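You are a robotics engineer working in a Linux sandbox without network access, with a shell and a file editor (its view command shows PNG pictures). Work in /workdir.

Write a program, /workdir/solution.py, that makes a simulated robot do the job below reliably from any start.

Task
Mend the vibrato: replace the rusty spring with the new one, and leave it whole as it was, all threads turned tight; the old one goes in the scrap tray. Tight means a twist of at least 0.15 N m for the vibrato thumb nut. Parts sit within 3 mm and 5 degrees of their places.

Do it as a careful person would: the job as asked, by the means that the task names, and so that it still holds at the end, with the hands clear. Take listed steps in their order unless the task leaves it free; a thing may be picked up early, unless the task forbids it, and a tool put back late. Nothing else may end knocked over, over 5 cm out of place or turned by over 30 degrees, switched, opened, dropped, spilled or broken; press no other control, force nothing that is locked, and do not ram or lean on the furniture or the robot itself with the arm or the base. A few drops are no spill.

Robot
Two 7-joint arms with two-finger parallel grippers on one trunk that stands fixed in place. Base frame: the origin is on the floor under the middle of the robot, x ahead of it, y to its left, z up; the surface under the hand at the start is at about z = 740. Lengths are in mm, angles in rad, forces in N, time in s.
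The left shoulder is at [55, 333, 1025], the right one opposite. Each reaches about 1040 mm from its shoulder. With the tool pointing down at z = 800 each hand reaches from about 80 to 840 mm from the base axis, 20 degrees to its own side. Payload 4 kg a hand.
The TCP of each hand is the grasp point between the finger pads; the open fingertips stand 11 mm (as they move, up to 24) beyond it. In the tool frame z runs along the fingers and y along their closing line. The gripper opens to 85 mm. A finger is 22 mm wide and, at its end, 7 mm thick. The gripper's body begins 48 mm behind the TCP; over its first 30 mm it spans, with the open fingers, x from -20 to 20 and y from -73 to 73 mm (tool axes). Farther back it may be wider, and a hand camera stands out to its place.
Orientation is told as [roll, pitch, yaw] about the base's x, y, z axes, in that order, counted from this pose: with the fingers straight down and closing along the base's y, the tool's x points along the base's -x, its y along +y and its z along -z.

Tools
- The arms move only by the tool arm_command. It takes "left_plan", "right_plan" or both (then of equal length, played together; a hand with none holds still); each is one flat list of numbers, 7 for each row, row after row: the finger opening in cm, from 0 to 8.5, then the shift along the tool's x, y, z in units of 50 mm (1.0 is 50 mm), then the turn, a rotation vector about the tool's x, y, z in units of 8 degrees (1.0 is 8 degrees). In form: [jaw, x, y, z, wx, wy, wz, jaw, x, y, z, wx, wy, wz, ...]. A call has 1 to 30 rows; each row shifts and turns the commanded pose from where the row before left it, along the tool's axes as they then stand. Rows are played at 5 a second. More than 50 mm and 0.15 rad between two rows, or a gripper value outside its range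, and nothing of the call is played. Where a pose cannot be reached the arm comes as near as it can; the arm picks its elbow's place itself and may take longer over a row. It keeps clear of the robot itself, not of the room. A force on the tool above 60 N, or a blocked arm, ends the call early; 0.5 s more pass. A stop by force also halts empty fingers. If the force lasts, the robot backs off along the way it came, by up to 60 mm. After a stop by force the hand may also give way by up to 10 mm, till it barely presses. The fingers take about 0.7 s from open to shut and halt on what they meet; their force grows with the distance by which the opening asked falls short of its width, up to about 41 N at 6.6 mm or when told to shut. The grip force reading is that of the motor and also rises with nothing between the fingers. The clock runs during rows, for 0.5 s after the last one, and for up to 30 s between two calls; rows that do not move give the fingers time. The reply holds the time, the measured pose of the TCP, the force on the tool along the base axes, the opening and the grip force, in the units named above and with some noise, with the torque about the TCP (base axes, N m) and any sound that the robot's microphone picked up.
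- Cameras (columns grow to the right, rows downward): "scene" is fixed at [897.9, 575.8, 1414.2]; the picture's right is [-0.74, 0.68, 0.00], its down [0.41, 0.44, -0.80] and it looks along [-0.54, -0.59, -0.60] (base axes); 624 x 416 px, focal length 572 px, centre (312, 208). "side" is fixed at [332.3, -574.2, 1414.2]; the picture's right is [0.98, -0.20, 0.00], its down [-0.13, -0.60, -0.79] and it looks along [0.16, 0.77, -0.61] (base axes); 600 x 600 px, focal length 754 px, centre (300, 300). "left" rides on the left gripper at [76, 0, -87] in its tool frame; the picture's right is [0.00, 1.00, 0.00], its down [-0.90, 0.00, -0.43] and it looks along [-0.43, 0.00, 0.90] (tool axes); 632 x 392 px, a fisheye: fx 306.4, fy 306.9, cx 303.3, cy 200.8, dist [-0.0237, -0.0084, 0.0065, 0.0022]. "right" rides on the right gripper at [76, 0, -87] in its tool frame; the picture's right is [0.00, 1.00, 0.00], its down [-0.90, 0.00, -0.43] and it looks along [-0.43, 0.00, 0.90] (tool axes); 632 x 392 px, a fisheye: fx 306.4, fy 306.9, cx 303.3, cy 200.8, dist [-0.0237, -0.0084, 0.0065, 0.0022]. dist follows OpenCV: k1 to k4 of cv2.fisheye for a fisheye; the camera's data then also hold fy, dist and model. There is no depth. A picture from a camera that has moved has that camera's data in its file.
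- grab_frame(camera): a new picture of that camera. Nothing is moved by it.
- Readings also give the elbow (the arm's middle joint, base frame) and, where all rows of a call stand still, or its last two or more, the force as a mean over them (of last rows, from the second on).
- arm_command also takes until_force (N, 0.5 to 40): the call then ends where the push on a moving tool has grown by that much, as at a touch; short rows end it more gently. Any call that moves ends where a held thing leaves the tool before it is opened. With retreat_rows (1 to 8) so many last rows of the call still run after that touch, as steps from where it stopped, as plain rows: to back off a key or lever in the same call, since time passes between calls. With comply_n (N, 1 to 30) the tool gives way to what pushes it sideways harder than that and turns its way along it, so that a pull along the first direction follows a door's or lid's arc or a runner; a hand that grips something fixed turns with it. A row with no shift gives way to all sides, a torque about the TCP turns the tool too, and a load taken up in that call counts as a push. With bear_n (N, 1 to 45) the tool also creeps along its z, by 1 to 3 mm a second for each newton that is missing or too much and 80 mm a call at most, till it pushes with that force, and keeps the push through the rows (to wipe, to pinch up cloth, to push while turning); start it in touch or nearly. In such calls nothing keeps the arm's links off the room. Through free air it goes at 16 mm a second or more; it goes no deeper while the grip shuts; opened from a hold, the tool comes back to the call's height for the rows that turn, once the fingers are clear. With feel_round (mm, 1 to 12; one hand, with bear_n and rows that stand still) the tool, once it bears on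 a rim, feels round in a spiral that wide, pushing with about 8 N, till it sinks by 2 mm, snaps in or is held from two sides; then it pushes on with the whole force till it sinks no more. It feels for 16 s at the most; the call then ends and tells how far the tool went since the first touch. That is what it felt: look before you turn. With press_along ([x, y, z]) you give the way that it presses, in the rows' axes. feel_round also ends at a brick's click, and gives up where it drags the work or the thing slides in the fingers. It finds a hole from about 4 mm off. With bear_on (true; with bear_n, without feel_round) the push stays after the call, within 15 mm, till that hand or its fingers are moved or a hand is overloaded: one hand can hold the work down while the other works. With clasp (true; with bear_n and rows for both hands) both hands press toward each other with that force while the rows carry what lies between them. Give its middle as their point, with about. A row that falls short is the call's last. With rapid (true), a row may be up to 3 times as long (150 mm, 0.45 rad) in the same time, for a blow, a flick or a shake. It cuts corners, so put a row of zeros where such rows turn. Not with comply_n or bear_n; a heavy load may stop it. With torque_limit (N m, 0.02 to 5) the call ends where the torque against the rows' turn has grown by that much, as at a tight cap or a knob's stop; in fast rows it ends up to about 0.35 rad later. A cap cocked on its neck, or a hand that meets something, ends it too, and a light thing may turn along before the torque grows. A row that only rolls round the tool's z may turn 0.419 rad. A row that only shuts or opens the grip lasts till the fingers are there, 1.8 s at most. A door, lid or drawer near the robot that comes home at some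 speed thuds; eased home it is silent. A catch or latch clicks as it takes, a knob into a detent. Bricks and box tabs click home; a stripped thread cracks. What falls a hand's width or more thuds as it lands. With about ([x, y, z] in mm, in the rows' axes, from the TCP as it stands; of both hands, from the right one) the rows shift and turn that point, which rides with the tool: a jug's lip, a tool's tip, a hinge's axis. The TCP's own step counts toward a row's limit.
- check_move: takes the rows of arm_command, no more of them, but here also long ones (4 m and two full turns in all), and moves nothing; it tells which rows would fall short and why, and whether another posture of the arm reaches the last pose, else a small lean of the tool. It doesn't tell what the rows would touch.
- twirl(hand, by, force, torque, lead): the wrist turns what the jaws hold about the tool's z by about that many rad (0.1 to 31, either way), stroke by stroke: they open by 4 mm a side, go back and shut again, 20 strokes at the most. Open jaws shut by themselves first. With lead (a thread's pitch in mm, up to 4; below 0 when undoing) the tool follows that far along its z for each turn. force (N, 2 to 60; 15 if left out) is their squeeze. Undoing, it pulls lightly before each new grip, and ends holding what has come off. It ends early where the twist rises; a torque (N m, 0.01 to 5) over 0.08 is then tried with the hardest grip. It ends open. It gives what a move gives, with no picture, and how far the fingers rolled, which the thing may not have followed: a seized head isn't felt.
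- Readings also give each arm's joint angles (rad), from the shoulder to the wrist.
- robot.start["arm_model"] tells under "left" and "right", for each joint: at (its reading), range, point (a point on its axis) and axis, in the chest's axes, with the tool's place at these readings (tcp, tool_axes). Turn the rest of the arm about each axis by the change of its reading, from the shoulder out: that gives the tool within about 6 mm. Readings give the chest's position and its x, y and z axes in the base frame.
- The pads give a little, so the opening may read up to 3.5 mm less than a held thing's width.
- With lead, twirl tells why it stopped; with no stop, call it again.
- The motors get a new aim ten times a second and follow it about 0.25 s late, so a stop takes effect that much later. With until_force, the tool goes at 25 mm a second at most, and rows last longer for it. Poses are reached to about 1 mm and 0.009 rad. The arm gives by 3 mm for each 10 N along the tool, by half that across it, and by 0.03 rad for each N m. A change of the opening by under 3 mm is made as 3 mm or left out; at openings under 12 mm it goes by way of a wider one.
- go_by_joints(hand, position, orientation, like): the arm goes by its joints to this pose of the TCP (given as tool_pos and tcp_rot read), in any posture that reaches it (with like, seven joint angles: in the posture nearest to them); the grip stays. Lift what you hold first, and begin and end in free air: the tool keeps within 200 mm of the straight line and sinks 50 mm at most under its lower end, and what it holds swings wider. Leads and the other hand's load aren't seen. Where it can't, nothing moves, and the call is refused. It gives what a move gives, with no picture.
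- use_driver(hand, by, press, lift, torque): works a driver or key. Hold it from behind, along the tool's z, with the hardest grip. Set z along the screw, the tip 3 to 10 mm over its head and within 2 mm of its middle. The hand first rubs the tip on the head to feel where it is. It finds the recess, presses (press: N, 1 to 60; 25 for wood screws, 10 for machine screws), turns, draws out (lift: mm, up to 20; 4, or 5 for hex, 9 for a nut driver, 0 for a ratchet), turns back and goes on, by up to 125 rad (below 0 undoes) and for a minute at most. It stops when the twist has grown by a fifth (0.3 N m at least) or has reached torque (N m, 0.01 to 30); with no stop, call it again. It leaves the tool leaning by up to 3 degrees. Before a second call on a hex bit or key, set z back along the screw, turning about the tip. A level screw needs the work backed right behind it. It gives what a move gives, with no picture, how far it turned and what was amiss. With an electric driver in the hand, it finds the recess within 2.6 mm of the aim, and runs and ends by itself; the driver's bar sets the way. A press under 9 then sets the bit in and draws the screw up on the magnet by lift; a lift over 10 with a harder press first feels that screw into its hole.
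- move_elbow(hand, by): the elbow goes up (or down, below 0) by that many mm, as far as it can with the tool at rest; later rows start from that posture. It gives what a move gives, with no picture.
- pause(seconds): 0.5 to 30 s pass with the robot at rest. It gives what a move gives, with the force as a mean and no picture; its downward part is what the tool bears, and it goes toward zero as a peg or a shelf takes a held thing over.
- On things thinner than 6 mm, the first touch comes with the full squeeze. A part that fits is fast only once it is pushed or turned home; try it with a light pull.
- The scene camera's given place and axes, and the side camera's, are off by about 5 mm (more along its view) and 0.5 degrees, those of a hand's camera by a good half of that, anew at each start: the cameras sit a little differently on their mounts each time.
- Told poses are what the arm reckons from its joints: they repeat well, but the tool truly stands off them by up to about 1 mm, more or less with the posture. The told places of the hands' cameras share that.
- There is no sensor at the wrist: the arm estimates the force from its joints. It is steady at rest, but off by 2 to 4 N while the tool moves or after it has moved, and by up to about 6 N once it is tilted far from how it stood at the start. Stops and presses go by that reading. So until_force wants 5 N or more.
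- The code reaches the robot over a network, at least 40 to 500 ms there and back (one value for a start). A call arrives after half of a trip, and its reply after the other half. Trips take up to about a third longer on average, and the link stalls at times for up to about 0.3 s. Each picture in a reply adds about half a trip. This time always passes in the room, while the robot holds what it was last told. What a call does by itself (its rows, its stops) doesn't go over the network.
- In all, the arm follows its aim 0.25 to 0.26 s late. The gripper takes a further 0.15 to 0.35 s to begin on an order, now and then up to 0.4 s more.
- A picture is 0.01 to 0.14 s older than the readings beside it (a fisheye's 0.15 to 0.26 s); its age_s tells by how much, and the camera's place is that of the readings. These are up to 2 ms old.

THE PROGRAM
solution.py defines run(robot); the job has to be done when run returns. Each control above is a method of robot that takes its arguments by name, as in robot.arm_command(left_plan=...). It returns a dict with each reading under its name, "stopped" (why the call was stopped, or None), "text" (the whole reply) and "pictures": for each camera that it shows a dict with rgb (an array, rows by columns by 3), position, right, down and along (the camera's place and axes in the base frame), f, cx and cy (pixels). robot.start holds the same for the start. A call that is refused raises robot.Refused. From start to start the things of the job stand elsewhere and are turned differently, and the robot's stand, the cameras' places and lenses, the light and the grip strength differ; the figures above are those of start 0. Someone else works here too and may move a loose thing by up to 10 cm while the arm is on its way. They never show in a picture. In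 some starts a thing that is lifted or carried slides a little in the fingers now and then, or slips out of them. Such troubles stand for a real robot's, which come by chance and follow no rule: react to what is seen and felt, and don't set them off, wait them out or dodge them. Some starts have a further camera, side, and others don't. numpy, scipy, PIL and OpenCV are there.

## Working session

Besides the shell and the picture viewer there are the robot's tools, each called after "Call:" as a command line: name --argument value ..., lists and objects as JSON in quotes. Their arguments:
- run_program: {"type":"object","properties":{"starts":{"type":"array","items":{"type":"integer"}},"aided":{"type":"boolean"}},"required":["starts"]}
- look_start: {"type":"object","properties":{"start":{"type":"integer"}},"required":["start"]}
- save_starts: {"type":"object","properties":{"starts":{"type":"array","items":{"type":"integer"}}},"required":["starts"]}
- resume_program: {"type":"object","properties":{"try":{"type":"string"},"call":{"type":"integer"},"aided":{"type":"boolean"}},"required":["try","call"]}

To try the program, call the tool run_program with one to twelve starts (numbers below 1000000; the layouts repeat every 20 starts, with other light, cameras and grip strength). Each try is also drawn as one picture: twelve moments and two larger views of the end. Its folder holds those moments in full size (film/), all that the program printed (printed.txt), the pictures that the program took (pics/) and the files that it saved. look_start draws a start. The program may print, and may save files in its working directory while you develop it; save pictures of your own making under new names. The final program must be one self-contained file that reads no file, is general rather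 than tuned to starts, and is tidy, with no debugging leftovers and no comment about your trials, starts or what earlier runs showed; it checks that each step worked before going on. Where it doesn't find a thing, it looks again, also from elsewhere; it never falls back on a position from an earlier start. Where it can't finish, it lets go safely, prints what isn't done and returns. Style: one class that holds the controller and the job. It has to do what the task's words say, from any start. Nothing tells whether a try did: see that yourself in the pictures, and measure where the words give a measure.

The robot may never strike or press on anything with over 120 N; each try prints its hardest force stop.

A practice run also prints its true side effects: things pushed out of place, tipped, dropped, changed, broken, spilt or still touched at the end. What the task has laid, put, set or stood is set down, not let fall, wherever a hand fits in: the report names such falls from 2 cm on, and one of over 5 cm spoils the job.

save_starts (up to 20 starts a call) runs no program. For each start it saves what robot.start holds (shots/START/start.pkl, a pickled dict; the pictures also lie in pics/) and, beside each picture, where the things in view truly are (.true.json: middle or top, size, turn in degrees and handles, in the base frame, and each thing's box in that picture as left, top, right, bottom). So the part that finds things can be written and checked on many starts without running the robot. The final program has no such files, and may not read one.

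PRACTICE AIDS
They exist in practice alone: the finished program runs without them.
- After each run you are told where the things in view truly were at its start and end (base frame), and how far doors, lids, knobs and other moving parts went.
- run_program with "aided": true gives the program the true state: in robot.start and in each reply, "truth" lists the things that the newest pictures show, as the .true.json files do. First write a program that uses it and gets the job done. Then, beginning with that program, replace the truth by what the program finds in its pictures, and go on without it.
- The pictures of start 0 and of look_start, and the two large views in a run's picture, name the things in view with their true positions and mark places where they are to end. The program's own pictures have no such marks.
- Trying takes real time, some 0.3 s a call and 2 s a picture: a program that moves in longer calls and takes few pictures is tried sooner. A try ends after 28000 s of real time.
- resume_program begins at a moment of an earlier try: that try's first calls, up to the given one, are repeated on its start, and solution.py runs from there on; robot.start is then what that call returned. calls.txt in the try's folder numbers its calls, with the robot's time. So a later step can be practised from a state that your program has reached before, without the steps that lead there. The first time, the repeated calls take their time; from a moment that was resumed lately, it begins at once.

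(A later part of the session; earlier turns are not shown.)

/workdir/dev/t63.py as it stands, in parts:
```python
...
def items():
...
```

Call:
run_program --starts '[5016,5017,5018,5019,5020,5021,5022,5023,5026,5029,5031,5034]' --aided false

```text
start 5016: the program ran to its end; ended at 582 s after 243 calls; force stops 0; side effects: none; picture: runs/043_start5016/film.png
truly, at the start (base frame, mm): spring middle [580.0, -152.0, 766.0], turned -53.0 degrees; spring cap middle [470.0, 105.0, 818.0], turned -90.0 degrees; vibrato handle middle [470.0, 153.0, 824.0], turned -90.0 degrees; vibrato thumb nut middle [470.0, 105.0, 833.0], turned -90.0 degrees; rusty spring middle [470.0, 105.0, 802.0], turned -90.0 degrees; scrap tray top [488.0, -90.0, 757.0], turned 96.0 degrees; spring vibrato middle [496.0, 110.0, 793.0], turned -90.0 degrees; red scrap dish middle [488.0, -90.0, 766.0], turned 96.0 degrees; vibrato work board middle [476.0, 135.0, 750.0], turned -90.0 degrees
truly, at the end (base frame, mm): spring middle [466.0, 103.0, 802.0], turned 128.0 degrees; spring cap middle [466.0, 103.0, 818.0], turned -90.0 degrees; vibrato handle middle [467.0, 151.0, 824.0], turned -90.0 degrees; vibrato thumb nut middle [466.0, 103.0, 833.0], turned 46.0 degrees; rusty spring middle [486.0, -90.0, 770.0], turned -84.0 degrees; scrap tray top [488.0, -90.0, 757.0], turned 96.0 degrees; spring vibrato middle [492.0, 108.0, 793.0], turned -90.0 degrees; vibrato work board middle [476.0, 135.0, 750.0], turned -90.0 degrees; red scrap dish middle [488.0, -90.0, 766.0], turned 96.0 degrees; vibrato leaflet middle [759.0, 55.0, 873.0], turned -88.0 degrees; flannel middle [765.0, 434.0, 760.0], its own corners [[760.0, 536.0, 741.0], [699.0, 426.0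, 742.0], [770.0, 310.0, 754.0], [835.0, 530.0, 741.0]], 30% lying open
Trying again: the handle slipped out of the fingers.
The vibrato is mended.

start 5017: the program ran to its end; ended at 557 s after 225 calls; force stops 0; side effects: none; picture: runs/043_start5017/film.png
truly, at the start (base frame, mm): spring middle [407.0, -217.0, 766.0], turned 77.0 degrees; spring cap middle [370.0, 5.0, 818.0], turned -90.0 degrees; vibrato handle middle [370.0, 53.0, 824.0], turned -90.0 degrees; vibrato thumb nut middle [370.0, 5.0, 833.0], turned -90.0 degrees; rusty spring middle [370.0, 5.0, 802.0], turned -90.0 degrees; scrap tray top [518.0, -151.0, 757.0], turned -95.0 degrees; red scrap dish middle [518.0, -151.0, 766.0], turned -95.0 degrees; vibrato leaflet middle [707.0, -65.0, 873.0], turned -92.0 degrees; spring vibrato middle [396.0, 10.0, 793.0], turned -90.0 degrees; vibrato work board middle [376.0, 35.0, 750.0], turned -90.0 degrees; flannel middle [665.0, 333.0, 760.0], its own corners [[660.0, 436.0, 741.0], [599.0, 326.0, 742.0], [670.0, 209.0, 754.0], [735.0, 430.0, 741.0]], 30% lying open
truly, at the end (base frame, mm): spring middle [367.0, 4.0, 802.0], turned 76.0 degrees; spring cap middle [367.0, 3.0, 818.0], turned -91.0 degrees; vibrato handle middle [368.0, 51.0, 824.0], turned -91.0 degrees; vibrato thumb nut middle [366.0, 4.0, 833.0], turned 43.0 degrees; rusty spring middle [519.0, -151.0, 770.0], turned -95.0 degrees; scrap tray top [518.0, -151.0, 757.0], turned -95.0 degrees; spring vibrato middle [392.0, 9.0, 793.0], turned -90.0 degrees; vibrato work board middle [376.0, 35.0, 750.0], turned -90.0 degrees; red scrap dish middle [518.0, -151.0, 766.0], turned -95.0 degrees; flannel middle [665.0, 333.0, 760.0], its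 own corners [[660.0, 436.0, 741.0], [599.0, 326.0, 742.0], [670.0, 209.0, 754.0], [735.0, 430.0, 741.0]], 30% lying open; vibrato leaflet middle [707.0, -65.0, 873.0], turned -92.0 degrees
The vibrato is mended.

start 5018: the program ran to its end; ended at 560 s after 224 calls; force stops 0; side effects: none; picture: runs/043_start5018/film.png
truly, at the start (base frame, mm): spring middle [539.0, -152.0, 753.0], turned 150.0 degrees; spring cap middle [370.0, 5.0, 818.0], turned -90.0 degrees; vibrato handle middle [370.0, 53.0, 824.0], turned -90.0 degrees; vibrato thumb nut middle [370.0, 5.0, 833.0], turned -90.0 degrees; rusty spring middle [370.0, 5.0, 802.0], turned -90.0 degrees; scrap tray top [371.0, -186.0, 757.0], turned 82.0 degrees; spring vibrato middle [396.0, 10.0, 793.0], turned -90.0 degrees; vibrato work board middle [376.0, 35.0, 750.0], turned -90.0 degrees; vibrato leaflet middle [703.0, -20.0, 873.0], turned -86.0 degrees; red scrap dish middle [371.0, -186.0, 766.0], turned 82.0 degrees; flannel middle [665.0, 333.0, 760.0], its own corners [[660.0, 436.0, 741.0], [599.0, 326.0, 742.0], [670.0, 209.0, 754.0], [735.0, 430.0, 741.0]], 30% lying open
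truly, at the end (base frame, mm): spring middle [369.0, 2.0, 802.0], turned 150.0 degrees; spring cap middle [369.0, 2.0, 818.0], turned -89.0 degrees; vibrato handle middle [370.0, 50.0, 824.0], turned -90.0 degrees; vibrato thumb nut middle [369.0, 3.0, 833.0], turned -45.0 degrees; rusty spring middle [370.0, -186.0, 770.0], turned -98.0 degrees; scrap tray top [371.0, -186.0, 757.0], turned 82.0 degrees; spring vibrato middle [395.0, 8.0, 793.0], turned -89.0 degrees; vibrato work board middle [376.0, 35.0, 750.0], turned -90.0 degrees; red scrap dish middle [371.0, -186.0, 766.0], turned 82.0 degrees; flannel middle [665.0, 333.0, 760.0], its own corners [[660.0, 436.0, 741.0], [599.0, 326.0, 742.0], [670.0, 209.0, 754.0], [735.0, 430.0, 741.0]], 30% lying open; vibrato leaflet middle [703.0, -20.0, 873.0], turned -86.0 degrees
The vibrato is mended.

start 5019: the program ran to its end; ended at 624 s after 238 calls; force stops 0; side effects: none; picture: runs/043_start5019/film.png
truly, at the start (base frame, mm): spring middle [663.0, 18.0, 766.0], turned -123.0 degrees; spring cap middle [520.0, 105.0, 818.0], turned -90.0 degrees; vibrato handle middle [520.0, 153.0, 824.0], turned -90.0 degrees; vibrato thumb nut middle [520.0, 105.0, 833.0], turned -90.0 degrees; rusty spring middle [520.0, 105.0, 802.0], turned -90.0 degrees; scrap tray top [509.0, -92.0, 757.0], turned -63.0 degrees; red scrap dish middle [509.0, -92.0, 766.0], turned -63.0 degrees; spring vibrato middle [546.0, 110.0, 793.0], turned -90.0 degrees; vibrato work board middle [526.0, 135.0, 750.0], turned -90.0 degrees; vibrato leaflet middle [844.0, -35.0, 873.0], turned -97.0 degrees
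truly, at the end (base frame, mm): spring middle [518.0, 104.0, 802.0], turned 147.0 degrees; spring cap middle [518.0, 104.0, 818.0], turned -113.0 degrees; vibrato handle middle [518.0, 151.0, 824.0], turned -91.0 degrees; vibrato thumb nut middle [517.0, 104.0, 833.0], turned 68.0 degrees; rusty spring middle [508.0, -92.0, 770.0], turned -63.0 degrees; scrap tray top [509.0, -92.0, 757.0], turned -63.0 degrees; spring vibrato middle [543.0, 109.0, 793.0], turned -90.0 degrees; vibrato work board middle [526.0, 135.0, 750.0], turned -90.0 degrees; red scrap dish middle [509.0, -92.0, 766.0], turned -63.0 degrees; flannel middle [815.0, 433.0, 760.0], its own corners [[810.0, 536.0, 741.0], [749.0, 426.0, 742.0], [820.0, 309.0, 754.0], [885.0, 530.0, 741.0]], 30% lying open; vibrato leaflet middle [844.0, -35.0, 873.0], turned -97.0 degrees
Trying again: the handle slipped out of the fingers.
The vibrato is mended.

start 5020: the program ran to its end; ended at 662 s after 257 calls; force stops 0; side effects: none; picture: runs/043_start5020/film.png
truly, at the start (base frame, mm): spring middle [482.0, -58.0, 766.0], turned 78.0 degrees; spring cap middle [420.0, 155.0, 818.0], turned -90.0 degrees; vibrato handle middle [420.0, 203.0, 824.0], turned -90.0 degrees; vibrato thumb nut middle [420.0, 155.0, 833.0], turned -90.0 degrees; rusty spring middle [420.0, 155.0, 802.0], turned -90.0 degrees; scrap tray top [351.0, -50.0, 757.0], turned -90.0 degrees; red scrap dish middle [351.0, -50.0, 766.0], turned -90.0 degrees; spring vibrato middle [446.0, 160.0, 793.0], turned -90.0 degrees; vibrato work board middle [426.0, 185.0, 750.0], turned -90.0 degrees; flannel middle [715.0, 484.0, 760.0], its own corners [[710.0, 586.0, 741.0], [649.0, 476.0, 742.0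], [720.0, 359.0, 754.0], [785.0, 580.0, 741.0]], 30% lying open; vibrato leaflet middle [735.0, 41.0, 873.0], turned -84.0 degrees
truly, at the end (base frame, mm): spring middle [420.0, 159.0, 802.0], turned 75.0 degrees; spring cap middle [419.0, 158.0, 818.0], turned -92.0 degrees; vibrato handle middle [420.0, 205.0, 824.0], turned -91.0 degrees; vibrato thumb nut middle [419.0, 158.0, 833.0], turned -84.0 degrees; rusty spring middle [351.0, -50.0, 770.0], turned -90.0 degrees; scrap tray top [351.0, -50.0, 757.0], turned -90.0 degrees; spring vibrato middle [445.0, 163.0, 793.0], turned -90.0 degrees; vibrato work board middle [426.0, 185.0, 750.0], turned -90.0 degrees; red scrap dish middle [351.0, -50.0, 766.0], turned -90.0 degrees; flannel middle [715.0, 484.0, 760.0], its own corners [[710.0, 586.0, 741.0], [649.0, 476.0, 742.0], [720.0, 359.0, 754.0], [785.0, 580.0, 741.0]], 30% lying open; vibrato leaflet middle [735.0, 41.0, 873.0], turned -84.0 degrees
Trying again: the tray is not where it was.
Trying again: the thumb nut slipped out of the fingers.
The vibrato is mended.

start 5021: the program ran to its end; ended at 652 s after 254 calls; force stops 0; side effects: none; picture: runs/043_start5021/film.png
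truly, at the start (base frame, mm): spring middle [368.0, -131.0, 766.0], turned 97.0 degrees; spring cap middle [370.0, 5.0, 818.0], turned -90.0 degrees; vibrato handle middle [370.0, 53.0, 824.0], turned -90.0 degrees; vibrato thumb nut middle [370.0, 5.0, 833.0], turned -90.0 degrees; rusty spring middle [370.0, 5.0, 802.0], turned -90.0 degrees; scrap tray top [273.0, 18.0, 757.0], turned 98.0 degrees; vibrato leaflet middle [706.0, -83.0, 873.0], turned -82.0 degrees; spring vibrato middle [396.0, 10.0, 793.0], turned -90.0 degrees; vibrato work board middle [376.0, 35.0, 750.0], turned -90.0 degrees; red scrap dish middle [273.0, 18.0, 766.0], turned 98.0 degrees; flannel middle [665.0, 333.0, 760.0], its own corners [[660.0, 436.0, 741.0], [599.0, 326.0, 742.0], [670.0, 209.0, 754.0], [735.0, 430.0, 741.0]], 30% lying open
truly, at the end (base frame, mm): spring middle [371.0, 2.0, 802.0], turned 75.0 degrees; spring cap middle [371.0, 2.0, 818.0], turned -90.0 degrees; vibrato handle middle [371.0, 50.0, 824.0], turned -90.0 degrees; vibrato thumb nut middle [371.0, 2.0, 833.0], turned 28.0 degrees; rusty spring middle [273.0, 19.0, 770.0], turned -82.0 degrees; scrap tray top [273.0, 18.0, 757.0], turned 98.0 degrees; spring vibrato middle [397.0, 8.0, 793.0], turned -89.0 degrees; vibrato work board middle [376.0, 35.0, 750.0], turned -90.0 degrees; red scrap dish middle [273.0, 18.0, 766.0], turned 98.0 degrees; flannel middle [665.0, 333.0, 760.0], its own corners [[660.0, 436.0, 741.0], [599.0, 326.0, 742.0], [670.0, 209.0, 754.0], [735.0, 430.0, 741.0]], 30% lying open; vibrato leaflet middle [706.0, -83.0, 873.0], turned -82.0 degrees
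Trying again: the handle slipped out of the fingers.
The vibrato is mended.

start 5022: the program ran to its end; ended at 589 s after 232 calls; force stops 0; side effects: none; picture: runs/043_start5022/film.png
truly, at the start (base frame, mm): spring middle [576.0, -90.0, 766.0], turned -92.0 degrees; spring cap middle [520.0, 155.0, 818.0], turned -90.0 degrees; vibrato handle middle [520.0, 203.0, 824.0], turned -90.0 degrees; vibrato thumb nut middle [520.0, 155.0, 833.0], turned -90.0 degrees; rusty spring middle [520.0, 155.0, 802.0], turned -90.0 degrees; scrap tray top [451.0, -50.0, 757.0], turned -90.0 degrees; red scrap dish middle [451.0, -50.0, 766.0], turned -90.0 degrees; spring vibrato middle [546.0, 160.0, 793.0], turned -90.0 degrees; vibrato work board middle [526.0, 185.0, 750.0], turned -90.0 degrees; flannel middle [815.0, 483.0, 760.0], its own corners [[810.0, 586.0, 741.0], [749.0, 476.0, 742.0], [820.0, 359.0, 754.0], [885.0, 580.0, 741.0]], 30% lying open
truly, at the end (base frame, mm): spring middle [518.0, 155.0, 802.0], turned 13.0 degrees; spring cap middle [517.0, 155.0, 818.0], turned -92.0 degrees; vibrato handle middle [517.0, 202.0, 824.0], turned -91.0 degrees; vibrato thumb nut middle [517.0, 155.0, 833.0], turned 57.0 degrees; rusty spring middle [450.0, -50.0, 770.0], turned -90.0 degrees; scrap tray top [451.0, -50.0, 757.0], turned -90.0 degrees; spring vibrato middle [543.0, 160.0, 793.0], turned -90.0 degrees; vibrato work board middle [526.0, 185.0, 750.0], turned -90.0 degrees; red scrap dish middle [451.0, -50.0, 766.0], turned -90.0 degrees; flannel middle [815.0, 483.0, 760.0], its own corners [[810.0, 586.0, 741.0], [749.0, 476.0, 742.0], [820.0, 359.0, 754.0], [885.0, 580.0, 741.0]], 30% lying open; vibrato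 leaflet middle [859.0, 89.0, 873.0], turned -89.0 degrees
Trying again: the handle slipped out of the fingers.
Trying again: the new spring is not where it was a moment ago.
The vibrato is mended.

start 5023: the program ran to its end; ended at 618 s after 246 calls; force stops 0; side effects: none; picture: runs/043_start5023/film.png
truly, at the start (base frame, mm): spring middle [559.0, -93.0, 752.0], turned -86.0 degrees; spring cap middle [370.0, 105.0, 818.0], turned -90.0 degrees; vibrato handle middle [370.0, 153.0, 824.0], turned -90.0 degrees; vibrato thumb nut middle [370.0, 105.0, 833.0], turned -90.0 degrees; rusty spring middle [370.0, 105.0, 802.0], turned -90.0 degrees; scrap tray top [367.0, -112.0, 757.0], turned -51.0 degrees; spring vibrato middle [396.0, 110.0, 793.0], turned -90.0 degrees; red scrap dish middle [367.0, -112.0, 766.0], turned -51.0 degrees; vibrato work board middle [376.0, 135.0, 750.0], turned -90.0 degrees; vibrato leaflet middle [718.0, 81.0, 873.0], turned -97.0 degrees; flannel middle [665.0, 433.0, 760.0], its own corners [[660.0, 536.0, 741.0], [599.0, 426.0, 742.0], [670.0, 309.0, 754.0], [735.0, 530.0, 741.0]], 30% lying open
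truly, at the end (base frame, mm): spring middle [374.0, 105.0, 802.0], turned -165.0 degrees; spring cap middle [374.0, 106.0, 818.0], turned -90.0 degrees; vibrato handle middle [373.0, 152.0, 824.0], turned -90.0 degrees; vibrato thumb nut middle [374.0, 105.0, 833.0], turned 51.0 degrees; rusty spring middle [370.0, -111.0, 770.0], turned -51.0 degrees; scrap tray top [367.0, -112.0, 757.0], turned -51.0 degrees; spring vibrato middle [400.0, 110.0, 793.0], turned -90.0 degrees; vibrato work board middle [376.0, 135.0, 750.0], turned -90.0 degrees; red scrap dish middle [367.0, -112.0, 766.0], turned -51.0 degrees; flannel middle [665.0, 433.0, 760.0], its own corners [[660.0, 536.0, 741.0], [599.0, 426.0, 742.0], [670.0, 309.0, 754.0], [735.0, 530.0, 741.0]], 30% lying open; vibrato leaflet middle [718.0, 81.0, 873.0], turned -97.0 degrees
The vibrato is mended.

start 5026: the program ran to its end; ended at 596 s after 246 calls; force stops 0; side effects: none; picture: runs/043_start5026/film.png
truly, at the start (base frame, mm): spring middle [601.0, -85.0, 766.0], turned -21.0 degrees; spring cap middle [470.0, 105.0, 818.0], turned -90.0 degrees; vibrato handle middle [470.0, 153.0, 824.0], turned -90.0 degrees; vibrato thumb nut middle [470.0, 105.0, 833.0], turned -90.0 degrees; rusty spring middle [470.0, 105.0, 802.0], turned -90.0 degrees; scrap tray top [474.0, -117.0, 757.0], turned 168.0 degrees; red scrap dish middle [474.0, -117.0, 766.0], turned 168.0 degrees; vibrato leaflet middle [800.0, -25.0, 873.0], turned -86.0 degrees; spring vibrato middle [496.0, 110.0, 793.0], turned -90.0 degrees; vibrato work board middle [476.0, 135.0, 750.0], turned -90.0 degrees; flannel middle [765.0, 434.0, 760.0], its own corners [[760.0, 536.0, 741.0],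 [699.0, 426.0, 742.0], [770.0, 310.0, 754.0], [835.0, 530.0, 741.0]], 30% lying open
truly, at the end (base frame, mm): spring middle [464.0, 103.0, 802.0], turned -110.0 degrees; spring cap middle [465.0, 103.0, 818.0], turned -92.0 degrees; vibrato handle middle [464.0, 151.0, 824.0], turned -89.0 degrees; vibrato thumb nut middle [465.0, 103.0, 833.0], turned 56.0 degrees; rusty spring middle [474.0, -116.0, 770.0], turned -101.0 degrees; scrap tray top [474.0, -117.0, 757.0], turned 168.0 degrees; spring vibrato middle [491.0, 108.0, 793.0], turned -90.0 degrees; vibrato work board middle [476.0, 135.0, 750.0], turned -90.0 degrees; red scrap dish middle [474.0, -117.0, 766.0], turned 168.0 degrees; flannel middle [765.0, 434.0, 760.0], its own corners [[760.0, 536.0, 741.0], [699.0, 426.0, 742.0], [770.0, 310.0, 754.0], [835.0, 530.0, 741.0]], 30% lying open; vibrato leaflet middle [800.0, -25.0, 873.0], turned -86.0 degrees
Trying again: the handle slipped out of the fingers.
The vibrato is mended.

start 5029: the program ran to its end; ended at 625 s after 216 calls; force stops 0; side effects: none; picture: runs/043_start5029/film.png
truly, at the start (base frame, mm): spring middle [541.0, -159.0, 766.0], turned 96.0 degrees; spring cap middle [420.0, -45.0, 818.0], turned -90.0 degrees; vibrato handle middle [420.0, 3.0, 824.0], turned -90.0 degrees; vibrato thumb nut middle [420.0, -45.0, 833.0], turned -90.0 degrees; rusty spring middle [420.0, -45.0, 802.0], turned -90.0 degrees; scrap tray top [351.0, -250.0, 757.0], turned -90.0 degrees; spring vibrato middle [446.0, -40.0, 793.0], turned -90.0 degrees; vibrato work board middle [426.0, -15.0, 750.0], turned -90.0 degrees; red scrap dish middle [351.0, -250.0, 766.0], turned -90.0 degrees; vibrato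 leaflet middle [762.0, -165.0, 873.0], turned -69.0 degrees; flannel middle [715.0, 284.0, 760.0], its own corners [[710.0, 386.0, 741.0], [649.0, 276.0, 742.0], [720.0, 159.0, 754.0], [785.0, 380.0, 741.0]], 30% lying open
truly, at the end (base frame, mm): spring middle [421.0, -44.0, 802.0], turned 37.0 degrees; spring cap middle [420.0, -45.0, 818.0], turned -90.0 degrees; vibrato handle middle [420.0, 3.0, 824.0], turned -91.0 degrees; vibrato thumb nut middle [420.0, -44.0, 833.0], turned 170.0 degrees; rusty spring middle [352.0, -249.0, 770.0], turned -90.0 degrees; scrap tray top [351.0, -250.0, 757.0], turned -90.0 degrees; spring vibrato middle [446.0, -39.0, 793.0], turned -90.0 degrees; vibrato work board middle [426.0, -15.0, 750.0], turned -90.0 degrees; red scrap dish middle [351.0, -250.0, 766.0], turned -90.0 degrees; flannel middle [715.0, 284.0, 760.0], its own corners [[710.0, 386.0, 741.0], [649.0, 276.0, 742.0], [720.0, 159.0, 754.0], [785.0, 380.0, 741.0]], 30% lying open; vibrato leaflet middle [762.0, -165.0, 873.0], turned -69.0 degrees
The vibrato is mended.

start 5031: the program ran to its end; ended at 586 s after 232 calls; force stops 0; side effects: none; picture: runs/043_start5031/film.png
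truly, at the start (base frame, mm): spring middle [556.0, -58.0, 766.0], turned -179.0 degrees; spring cap middle [420.0, 5.0, 818.0], turned -90.0 degrees; vibrato handle middle [420.0, 53.0, 824.0], turned -90.0 degrees; vibrato thumb nut middle [420.0, 5.0, 833.0], turned -90.0 degrees; rusty spring middle [420.0, 5.0, 802.0], turned -90.0 degrees; scrap tray top [505.0, -257.0, 757.0], turned 38.0 degrees; red scrap dish middle [505.0, -257.0, 766.0], turned 38.0 degrees; spring vibrato middle [446.0, 10.0, 793.0], turned -90.0 degrees; vibrato work board middle [426.0, 35.0, 750.0], turned -90.0 degrees; vibrato leaflet middle [733.0, -86.0, 873.0], turned -85.0 degrees
truly, at the end (base frame, mm): spring middle [415.0, 4.0, 802.0], turned 105.0 degrees; spring cap middle [415.0, 4.0, 818.0], turned -93.0 degrees; vibrato handle middle [415.0, 52.0, 824.0], turned -91.0 degrees; vibrato thumb nut middle [415.0, 4.0, 833.0], turned 177.0 degrees; rusty spring middle [504.0, -256.0, 770.0], turned -52.0 degrees; scrap tray top [505.0, -257.0, 757.0], turned 38.0 degrees; spring vibrato middle [441.0, 9.0, 793.0], turned -90.0 degrees; vibrato work board middle [426.0, 35.0, 750.0], turned -90.0 degrees; red scrap dish middle [505.0, -257.0, 766.0], turned 38.0 degrees; flannel middle [715.0, 334.0, 760.0], its own corners [[710.0, 436.0, 741.0], [649.0, 326.0, 742.0], [720.0, 209.0, 754.0], [785.0, 430.0, 741.0]], 30% lying open; vibrato leaflet middle [733.0, -86.0, 873.0], turned -85.0 degrees
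The vibrato is mended.

start 5034: the program ran to its end; ended at 566 s after 230 calls; force stops 0; side effects: none; picture: runs/043_start5034/film.png
truly, at the start (base frame, mm): spring middle [486.0, -210.0, 766.0], turned 123.0 degrees; spring cap middle [470.0, 5.0, 818.0], turned -90.0 degrees; vibrato handle middle [470.0, 53.0, 824.0], turned -90.0 degrees; vibrato thumb nut middle [470.0, 5.0, 833.0], turned -90.0 degrees; rusty spring middle [470.0, 5.0, 802.0], turned -90.0 degrees; scrap tray top [401.0, -200.0, 757.0], turned -90.0 degrees; spring vibrato middle [496.0, 10.0, 793.0], turned -90.0 degrees; vibrato work board middle [476.0, 35.0, 750.0], turned -90.0 degrees; red scrap dish middle [401.0, -200.0, 766.0], turned -90.0 degrees; flannel middle [765.0, 334.0, 760.0], its own corners [[760.0, 436.0, 741.0], [699.0, 326.0, 742.0], [770.0, 210.0, 754.0], [835.0, 430.0, 741.0]], 30% lying open; vibrato leaflet middle [787.0, -127.0, 873.0], turned -97.0 degrees
truly, at the end (base frame, mm): spring middle [467.0, 5.0, 802.0], turned 133.0 degrees; spring cap middle [467.0, 4.0, 818.0], turned -113.0 degrees; vibrato handle middle [468.0, 52.0, 824.0], turned -92.0 degrees; vibrato thumb nut middle [466.0, 5.0, 833.0], turned 172.0 degrees; rusty spring middle [400.0, -200.0, 770.0], turned -90.0 degrees; scrap tray top [401.0, -200.0, 757.0], turned -90.0 degrees; spring vibrato middle [492.0, 9.0, 793.0], turned -90.0 degrees; vibrato work board middle [476.0, 35.0, 750.0], turned -90.0 degrees; red scrap dish middle [401.0, -200.0, 766.0], turned -90.0 degrees; flannel middle [765.0, 334.0, 760.0], its own corners [[760.0, 436.0, 741.0], [699.0, 326.0, 742.0], [770.0, 210.0, 754.0], [835.0, 430.0, 741.0]], 30% lying open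; vibrato leaflet middle [787.0, -127.0, 873.0], turned -97.0 degrees
Trying again: the tray is not where it was.
The vibrato is mended.
```

```bash
cd /workdir && python - <<'EOF'
import numpy as np
D={
5016:((492,108,-90),(466,103),(466,103),(467,151,-90),(466,103),(486,-90),(488,-90),(496,110)),
5017:((392,9,-90),(367,4),(367,3),(368,51,-91),(366,4),(519,-151),(518,-151),(396,10)),
5018:((395,8,-89),(369,2),(369,2),(370,50,-90),(369,3),(370,-186),(371,-186),(396,10)),
5019:((543,109,-90),(518,104),(518,104),(518,151,-91),(517,104),(508,-92),(509,-92),(546,110)),
5020:((445,163,-90),(420,159),(419,158),(420,205,-91),(419,158),(351,-50),(351,-50),(446,160)),
5021:((397,8,-89),(371,2),(371,2),(371,50,-90),(371,2),(273,19),(273,18),(396,10)),
5022:((543,160,-90),(518,155),(517,155),(517,202,-91),(517,155),(450,-50),(451,-50),(546,160)),
5023:((400,110,-90),(374,105),(374,106),(373,152,-90),(374,105),(370,-111),(367,-112),(396,110)),
5026:((491,108,-90),(464,103),(465,103),(464,151,-89),(465,103),(474,-116),(474,-117),(496,110)),
5029:((446,-39,-90),(421,-44),(420,-45),(420,3,-91),(420,-44),(352,-249),(351,-250),(446,-40)),
5031:((441,9,-90),(415,4),(415,4),(415,52,-91),(415,4),(504,-256),(505,-257),(446,10)),
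5034:((492,9,-90),(467,5),(467,4),(468,52,-92),(466,5),(400,-200),(401,-200),(496,10)),
}
for s,(v,sp,cap,h,n,o,t,v0) in D.items():
    a=np.radians(v[2]+90); R=np.array([[np.cos(a),-np.sin(a)],[np.sin(a),np.cos(a)]])
    stud=np.array(v[:2])+R@(-26,-5); hh=np.array(v[:2])+R@(-26,43)
    f=lambda p,q: np.linalg.norm(np.array(p[:2])-q)
    print(s,"spring %.1f cap %.1f handle %.1f (%d deg) nut %.1f old-from-tray %.1f block moved %.1f"%(f(sp,stud),f(cap,stud),f(h,hh),h[2]-v[2],f(n,stud),f(o,np.array(t)),f(v,np.array(v0))))
EOF
for d in runs/03[56]_*; do grep -n -B4 -i "handle slipped" $d/log.txt | sed -E 's/new\[[^]]*\] y\S+ t\S+ //; s/cap\[[^]]*\] y\S+ t\S+ //; s/old\[[^]]*\] y\S+ t\S+ //; s/tray\[.*//' | cut -c1-190 | sed "s#^#$(basename $d) #"; done | head -60
```

```text
5016 spring 0.0 cap 0.0 handle 1.0 (0 deg) nut 0.0 old-from-tray 2.0 block moved 4.5
5017 spring 1.0 cap 1.4 handle 2.2 (-1 deg) nut 0.0 old-from-tray 1.0 block moved 4.1
5018 spring 0.6 cap 0.6 handle 1.8 (-1 deg) nut 0.5 old-from-tray 1.0 block moved 2.2
5019 spring 1.0 cap 1.0 handle 1.4 (-1 deg) nut 0.0 old-from-tray 1.0 block moved 3.2
5020 spring 1.4 cap 0.0 handle 1.4 (-1 deg) nut 0.0 old-from-tray 0.0 block moved 3.2
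5021 spring 0.6 cap 0.6 handle 0.9 (-1 deg) nut 0.6 old-from-tray 1.0 block moved 2.2
5022 spring 1.0 cap 0.0 handle 1.0 (-1 deg) nut 0.0 old-from-tray 1.0 block moved 3.0
5023 spring 0.0 cap 1.0 handle 1.4 (0 deg) nut 0.0 old-from-tray 3.2 block moved 4.0
5026 spring 1.0 cap 0.0 handle 1.0 (1 deg) nut 0.0 old-from-tray 1.0 block moved 5.4
5029 spring 1.0 cap 1.0 handle 1.0 (-1 deg) nut 0.0 old-from-tray 1.4 block moved 1.0
5031 spring 0.0 cap 0.0 handle 0.0 (-1 deg) nut 0.0 old-from-tray 1.4 block moved 5.1
5034 spring 1.4 cap 1.0 handle 2.0 (-2 deg) nut 1.0 old-from-tray 1.0 block moved 4.1
035_start2026 123-90 t196 lift_off_stud<take_off<get_hold_of r arm [466.3 138.9 866.0 | 90.0 -0.2 -0.2] F [1.4, -0.8, -1.4] w 14.9 q7 -2.463     
035_start2026 124-   > free_spot [372.0 176.1 778.2 | 90.1 0.0 0.0]
035_start2026 125-91 t197 travel<set_down<park r arm [466.5 139.5 884.6 | 90.0 -0.1 -0.2] F [2.2, -0.5, -1.3] w 5.7 q7 -2.459 STOP stopped in row 1 (right hand): the held thing left the tool; the commande
035_start2026 126-92 t200 check_still_held<travel<set_down r arm [466.6 139.6 884.7 | 90.0 -0.1 -0.2] F [2.2, -0.5, -1.4] w 22.7 q7 -2.459     
035_start2026 127:!! InterruptedError bring the handle slipped out of the fingers
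035_start2026 --
035_start2026 245-152 t306 turn_over<fetch<get_hold_of l arm [467.8 369.3 924.7 | 90.5 65.0 0.2] F [2.0, 1.9, -1.9] w 0.0 q7 1.557     
035_start2026 246-   > free_spot [372.0 176.2 775.7 | 90.0 0.0 0.0]
035_start2026 247-153 t308 travel<set_down<park r arm [371.9 176.0 862.3 | 89.9 0.1 -0.4] F [3.3, -0.4, 0.9] w 6.8 q7 -2.618 STOP stopped in row 5 (right hand): the held thing left the tool; the commanded
035_start2026 248-154 t310 check_still_held<travel<set_down r arm [372.0 176.0 862.3 | 89.9 0.1 -0.3] F [3.3, -0.4, 0.9] w 22.7 q7 -2.618     
035_start2026 249:!! InterruptedError bring the handle slipped out of the fingers
035_start2031 144-103 t219 travel<set_down<park r arm [421.9 37.2 884.7 | 90.4 0.0 -0.1] F [0.1, -0.3, 0.1] w 14.8 q7 -2.417     
035_start2031 145-104 t220 travel<set_down<park r arm [324.3 37.3 885.0 | 90.4 -0.1 -0.2] F [-1.3, 0.0, 1.0] w 14.8 q7 -2.573     
035_start2031 146-105 t222 travel<set_down<park r arm [323.4 88.9 884.5 | 90.4 0.1 -0.2] F [-1.1, -1.6, 1.2] w 7.3 q7 -2.628 STOP stopped in row 3 (right hand): the held thing left the tool; the commanded
035_start2031 147-106 t224 check_still_held<travel<set_down r arm [323.4 88.8 884.5 | 90.3 0.0 -0.2] F [-0.5, -1.9, 1.4] w 23.1 q7 -2.628     
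035_start2031 148:!! InterruptedError bring the handle slipped out of the fingers
035_start2036 114-   > free_spot [380.0 176.2 778.7 | 90.9 0.0 0.0]
035_start2036 115-84 t206 travel<set_down<park r arm [472.7 138.9 884.7 | 90.8 0.0 0.1] F [0.0, -0.1, -0.7] w 14.7 q7 -2.351     
035_start2036 116-85 t207 travel<set_down<park r arm [384.1 174.9 885.8 | 90.9 -0.2 -0.2] F [-0.3, 0.5, 0.5] w 7.5 q7 -2.506 STOP stopped in row 4 (right hand): the held thing left the tool; the commanded
035_start2036 117-86 t210 check_still_held<travel<set_down r arm [383.9 175.2 886.0 | 90.8 -0.2 0.0] F [0.4, -0.5, 0.8] w 22.8 q7 -2.506     
035_start2036 118:!! InterruptedError bring the handle slipped out of the fingers
036_start2039 244-168 LOOK look<check_grasp<put_on 
036_start2039 245-   > fit_resting handle [429.6 132.5 768.7 | 91.4 0.1 -0.1] -> [429.6 133.2 768.7 | 91.4 0.1 -0.1] 0.73
036_start2039 246-169 t309 travel<hover_over_stud<put_on r arm [428.8 167.1 798.9 | 91.4 0.1 -0.1] F [0.2, 2.1, -0.4] w 6.0 q7 -2.45 STOP stopped in row 1 (right hand): the held thing left the tool; the c
036_start2039 247-170 t311 check_still_held<travel<hover_over_stud r arm [428.8 167.2 799.0 | 91.4 0.1 -0.1] F [0.1, 2.0, -0.2] w 23.1 q7 -2.45     
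036_start2039 248:!! InterruptedError bring the handle slipped out of the fingers
036_start2039 --
036_start2039 267-181 LOOK look<check_grasp<put_on 
036_start2039 268-   > fit_resting handle [430.9 131.1 768.3 | 92.0 -0.1 0.3] -> [430.9 131.8 768.3 | 92.0 -0.1 0.3] 0.97
036_start2039 269-182 t322 travel<hover_over_stud<put_on r arm [429.3 166.4 866.0 | 92.0 -0.2 0.1] F [1.0, 1.9, -0.9] w 6.4 q7 -2.438 STOP stopped in row 4 (right hand): the held thing left the tool; the 
036_start2039 270-183 t324 check_still_held<travel<hover_over_stud r arm [429.5 166.3 866.3 | 92.0 -0.2 0.1] F [1.2, 1.9, -0.8] w 23.1 q7 -2.438     
036_start2039 271:!! InterruptedError bring the handle slipped out of the fingers
```

View /workdir/runs/043_start5021/film.png

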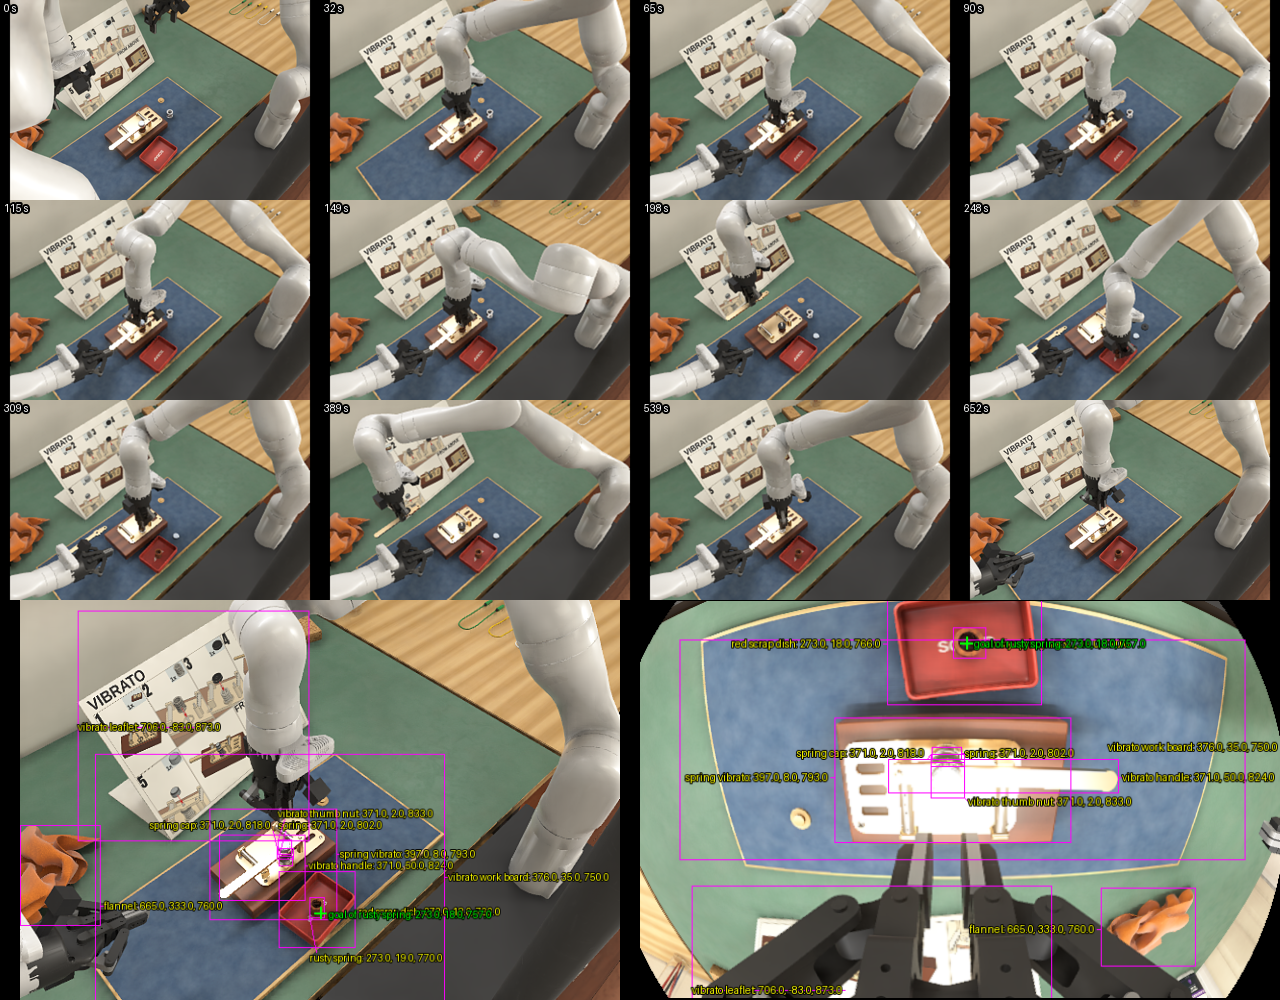

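```bash
cd /workdir && md5sum solution.py runs/041_start4024/solution.py runs/043_start5034/solution.py && grep -l "slipped" runs/04[13]_*/printed.txt | wc -l && cat runs/04[13]_*/printed.txt | sort | uniq -c
```

```text
ae32bb90f5c9b56aef279dabe67a2a14  solution.py
ae32bb90f5c9b56aef279dabe67a2a14  runs/041_start4024/solution.py
ae32bb90f5c9b56aef279dabe67a2a14  runs/043_start5034/solution.py
8
     24 The vibrato is mended.
      6 Trying again: the handle slipped out of the fingers.
      1 Trying again: the handle would not go home.
      1 Trying again: the new spring did not sit well in the fingers.
      1 Trying again: the new spring is not where it was a moment ago.
      1 Trying again: the spring cap is not where it was a moment ago.
      2 Trying again: the thumb nut slipped out of the fingers.
      3 Trying again: the tray is not where it was.
```

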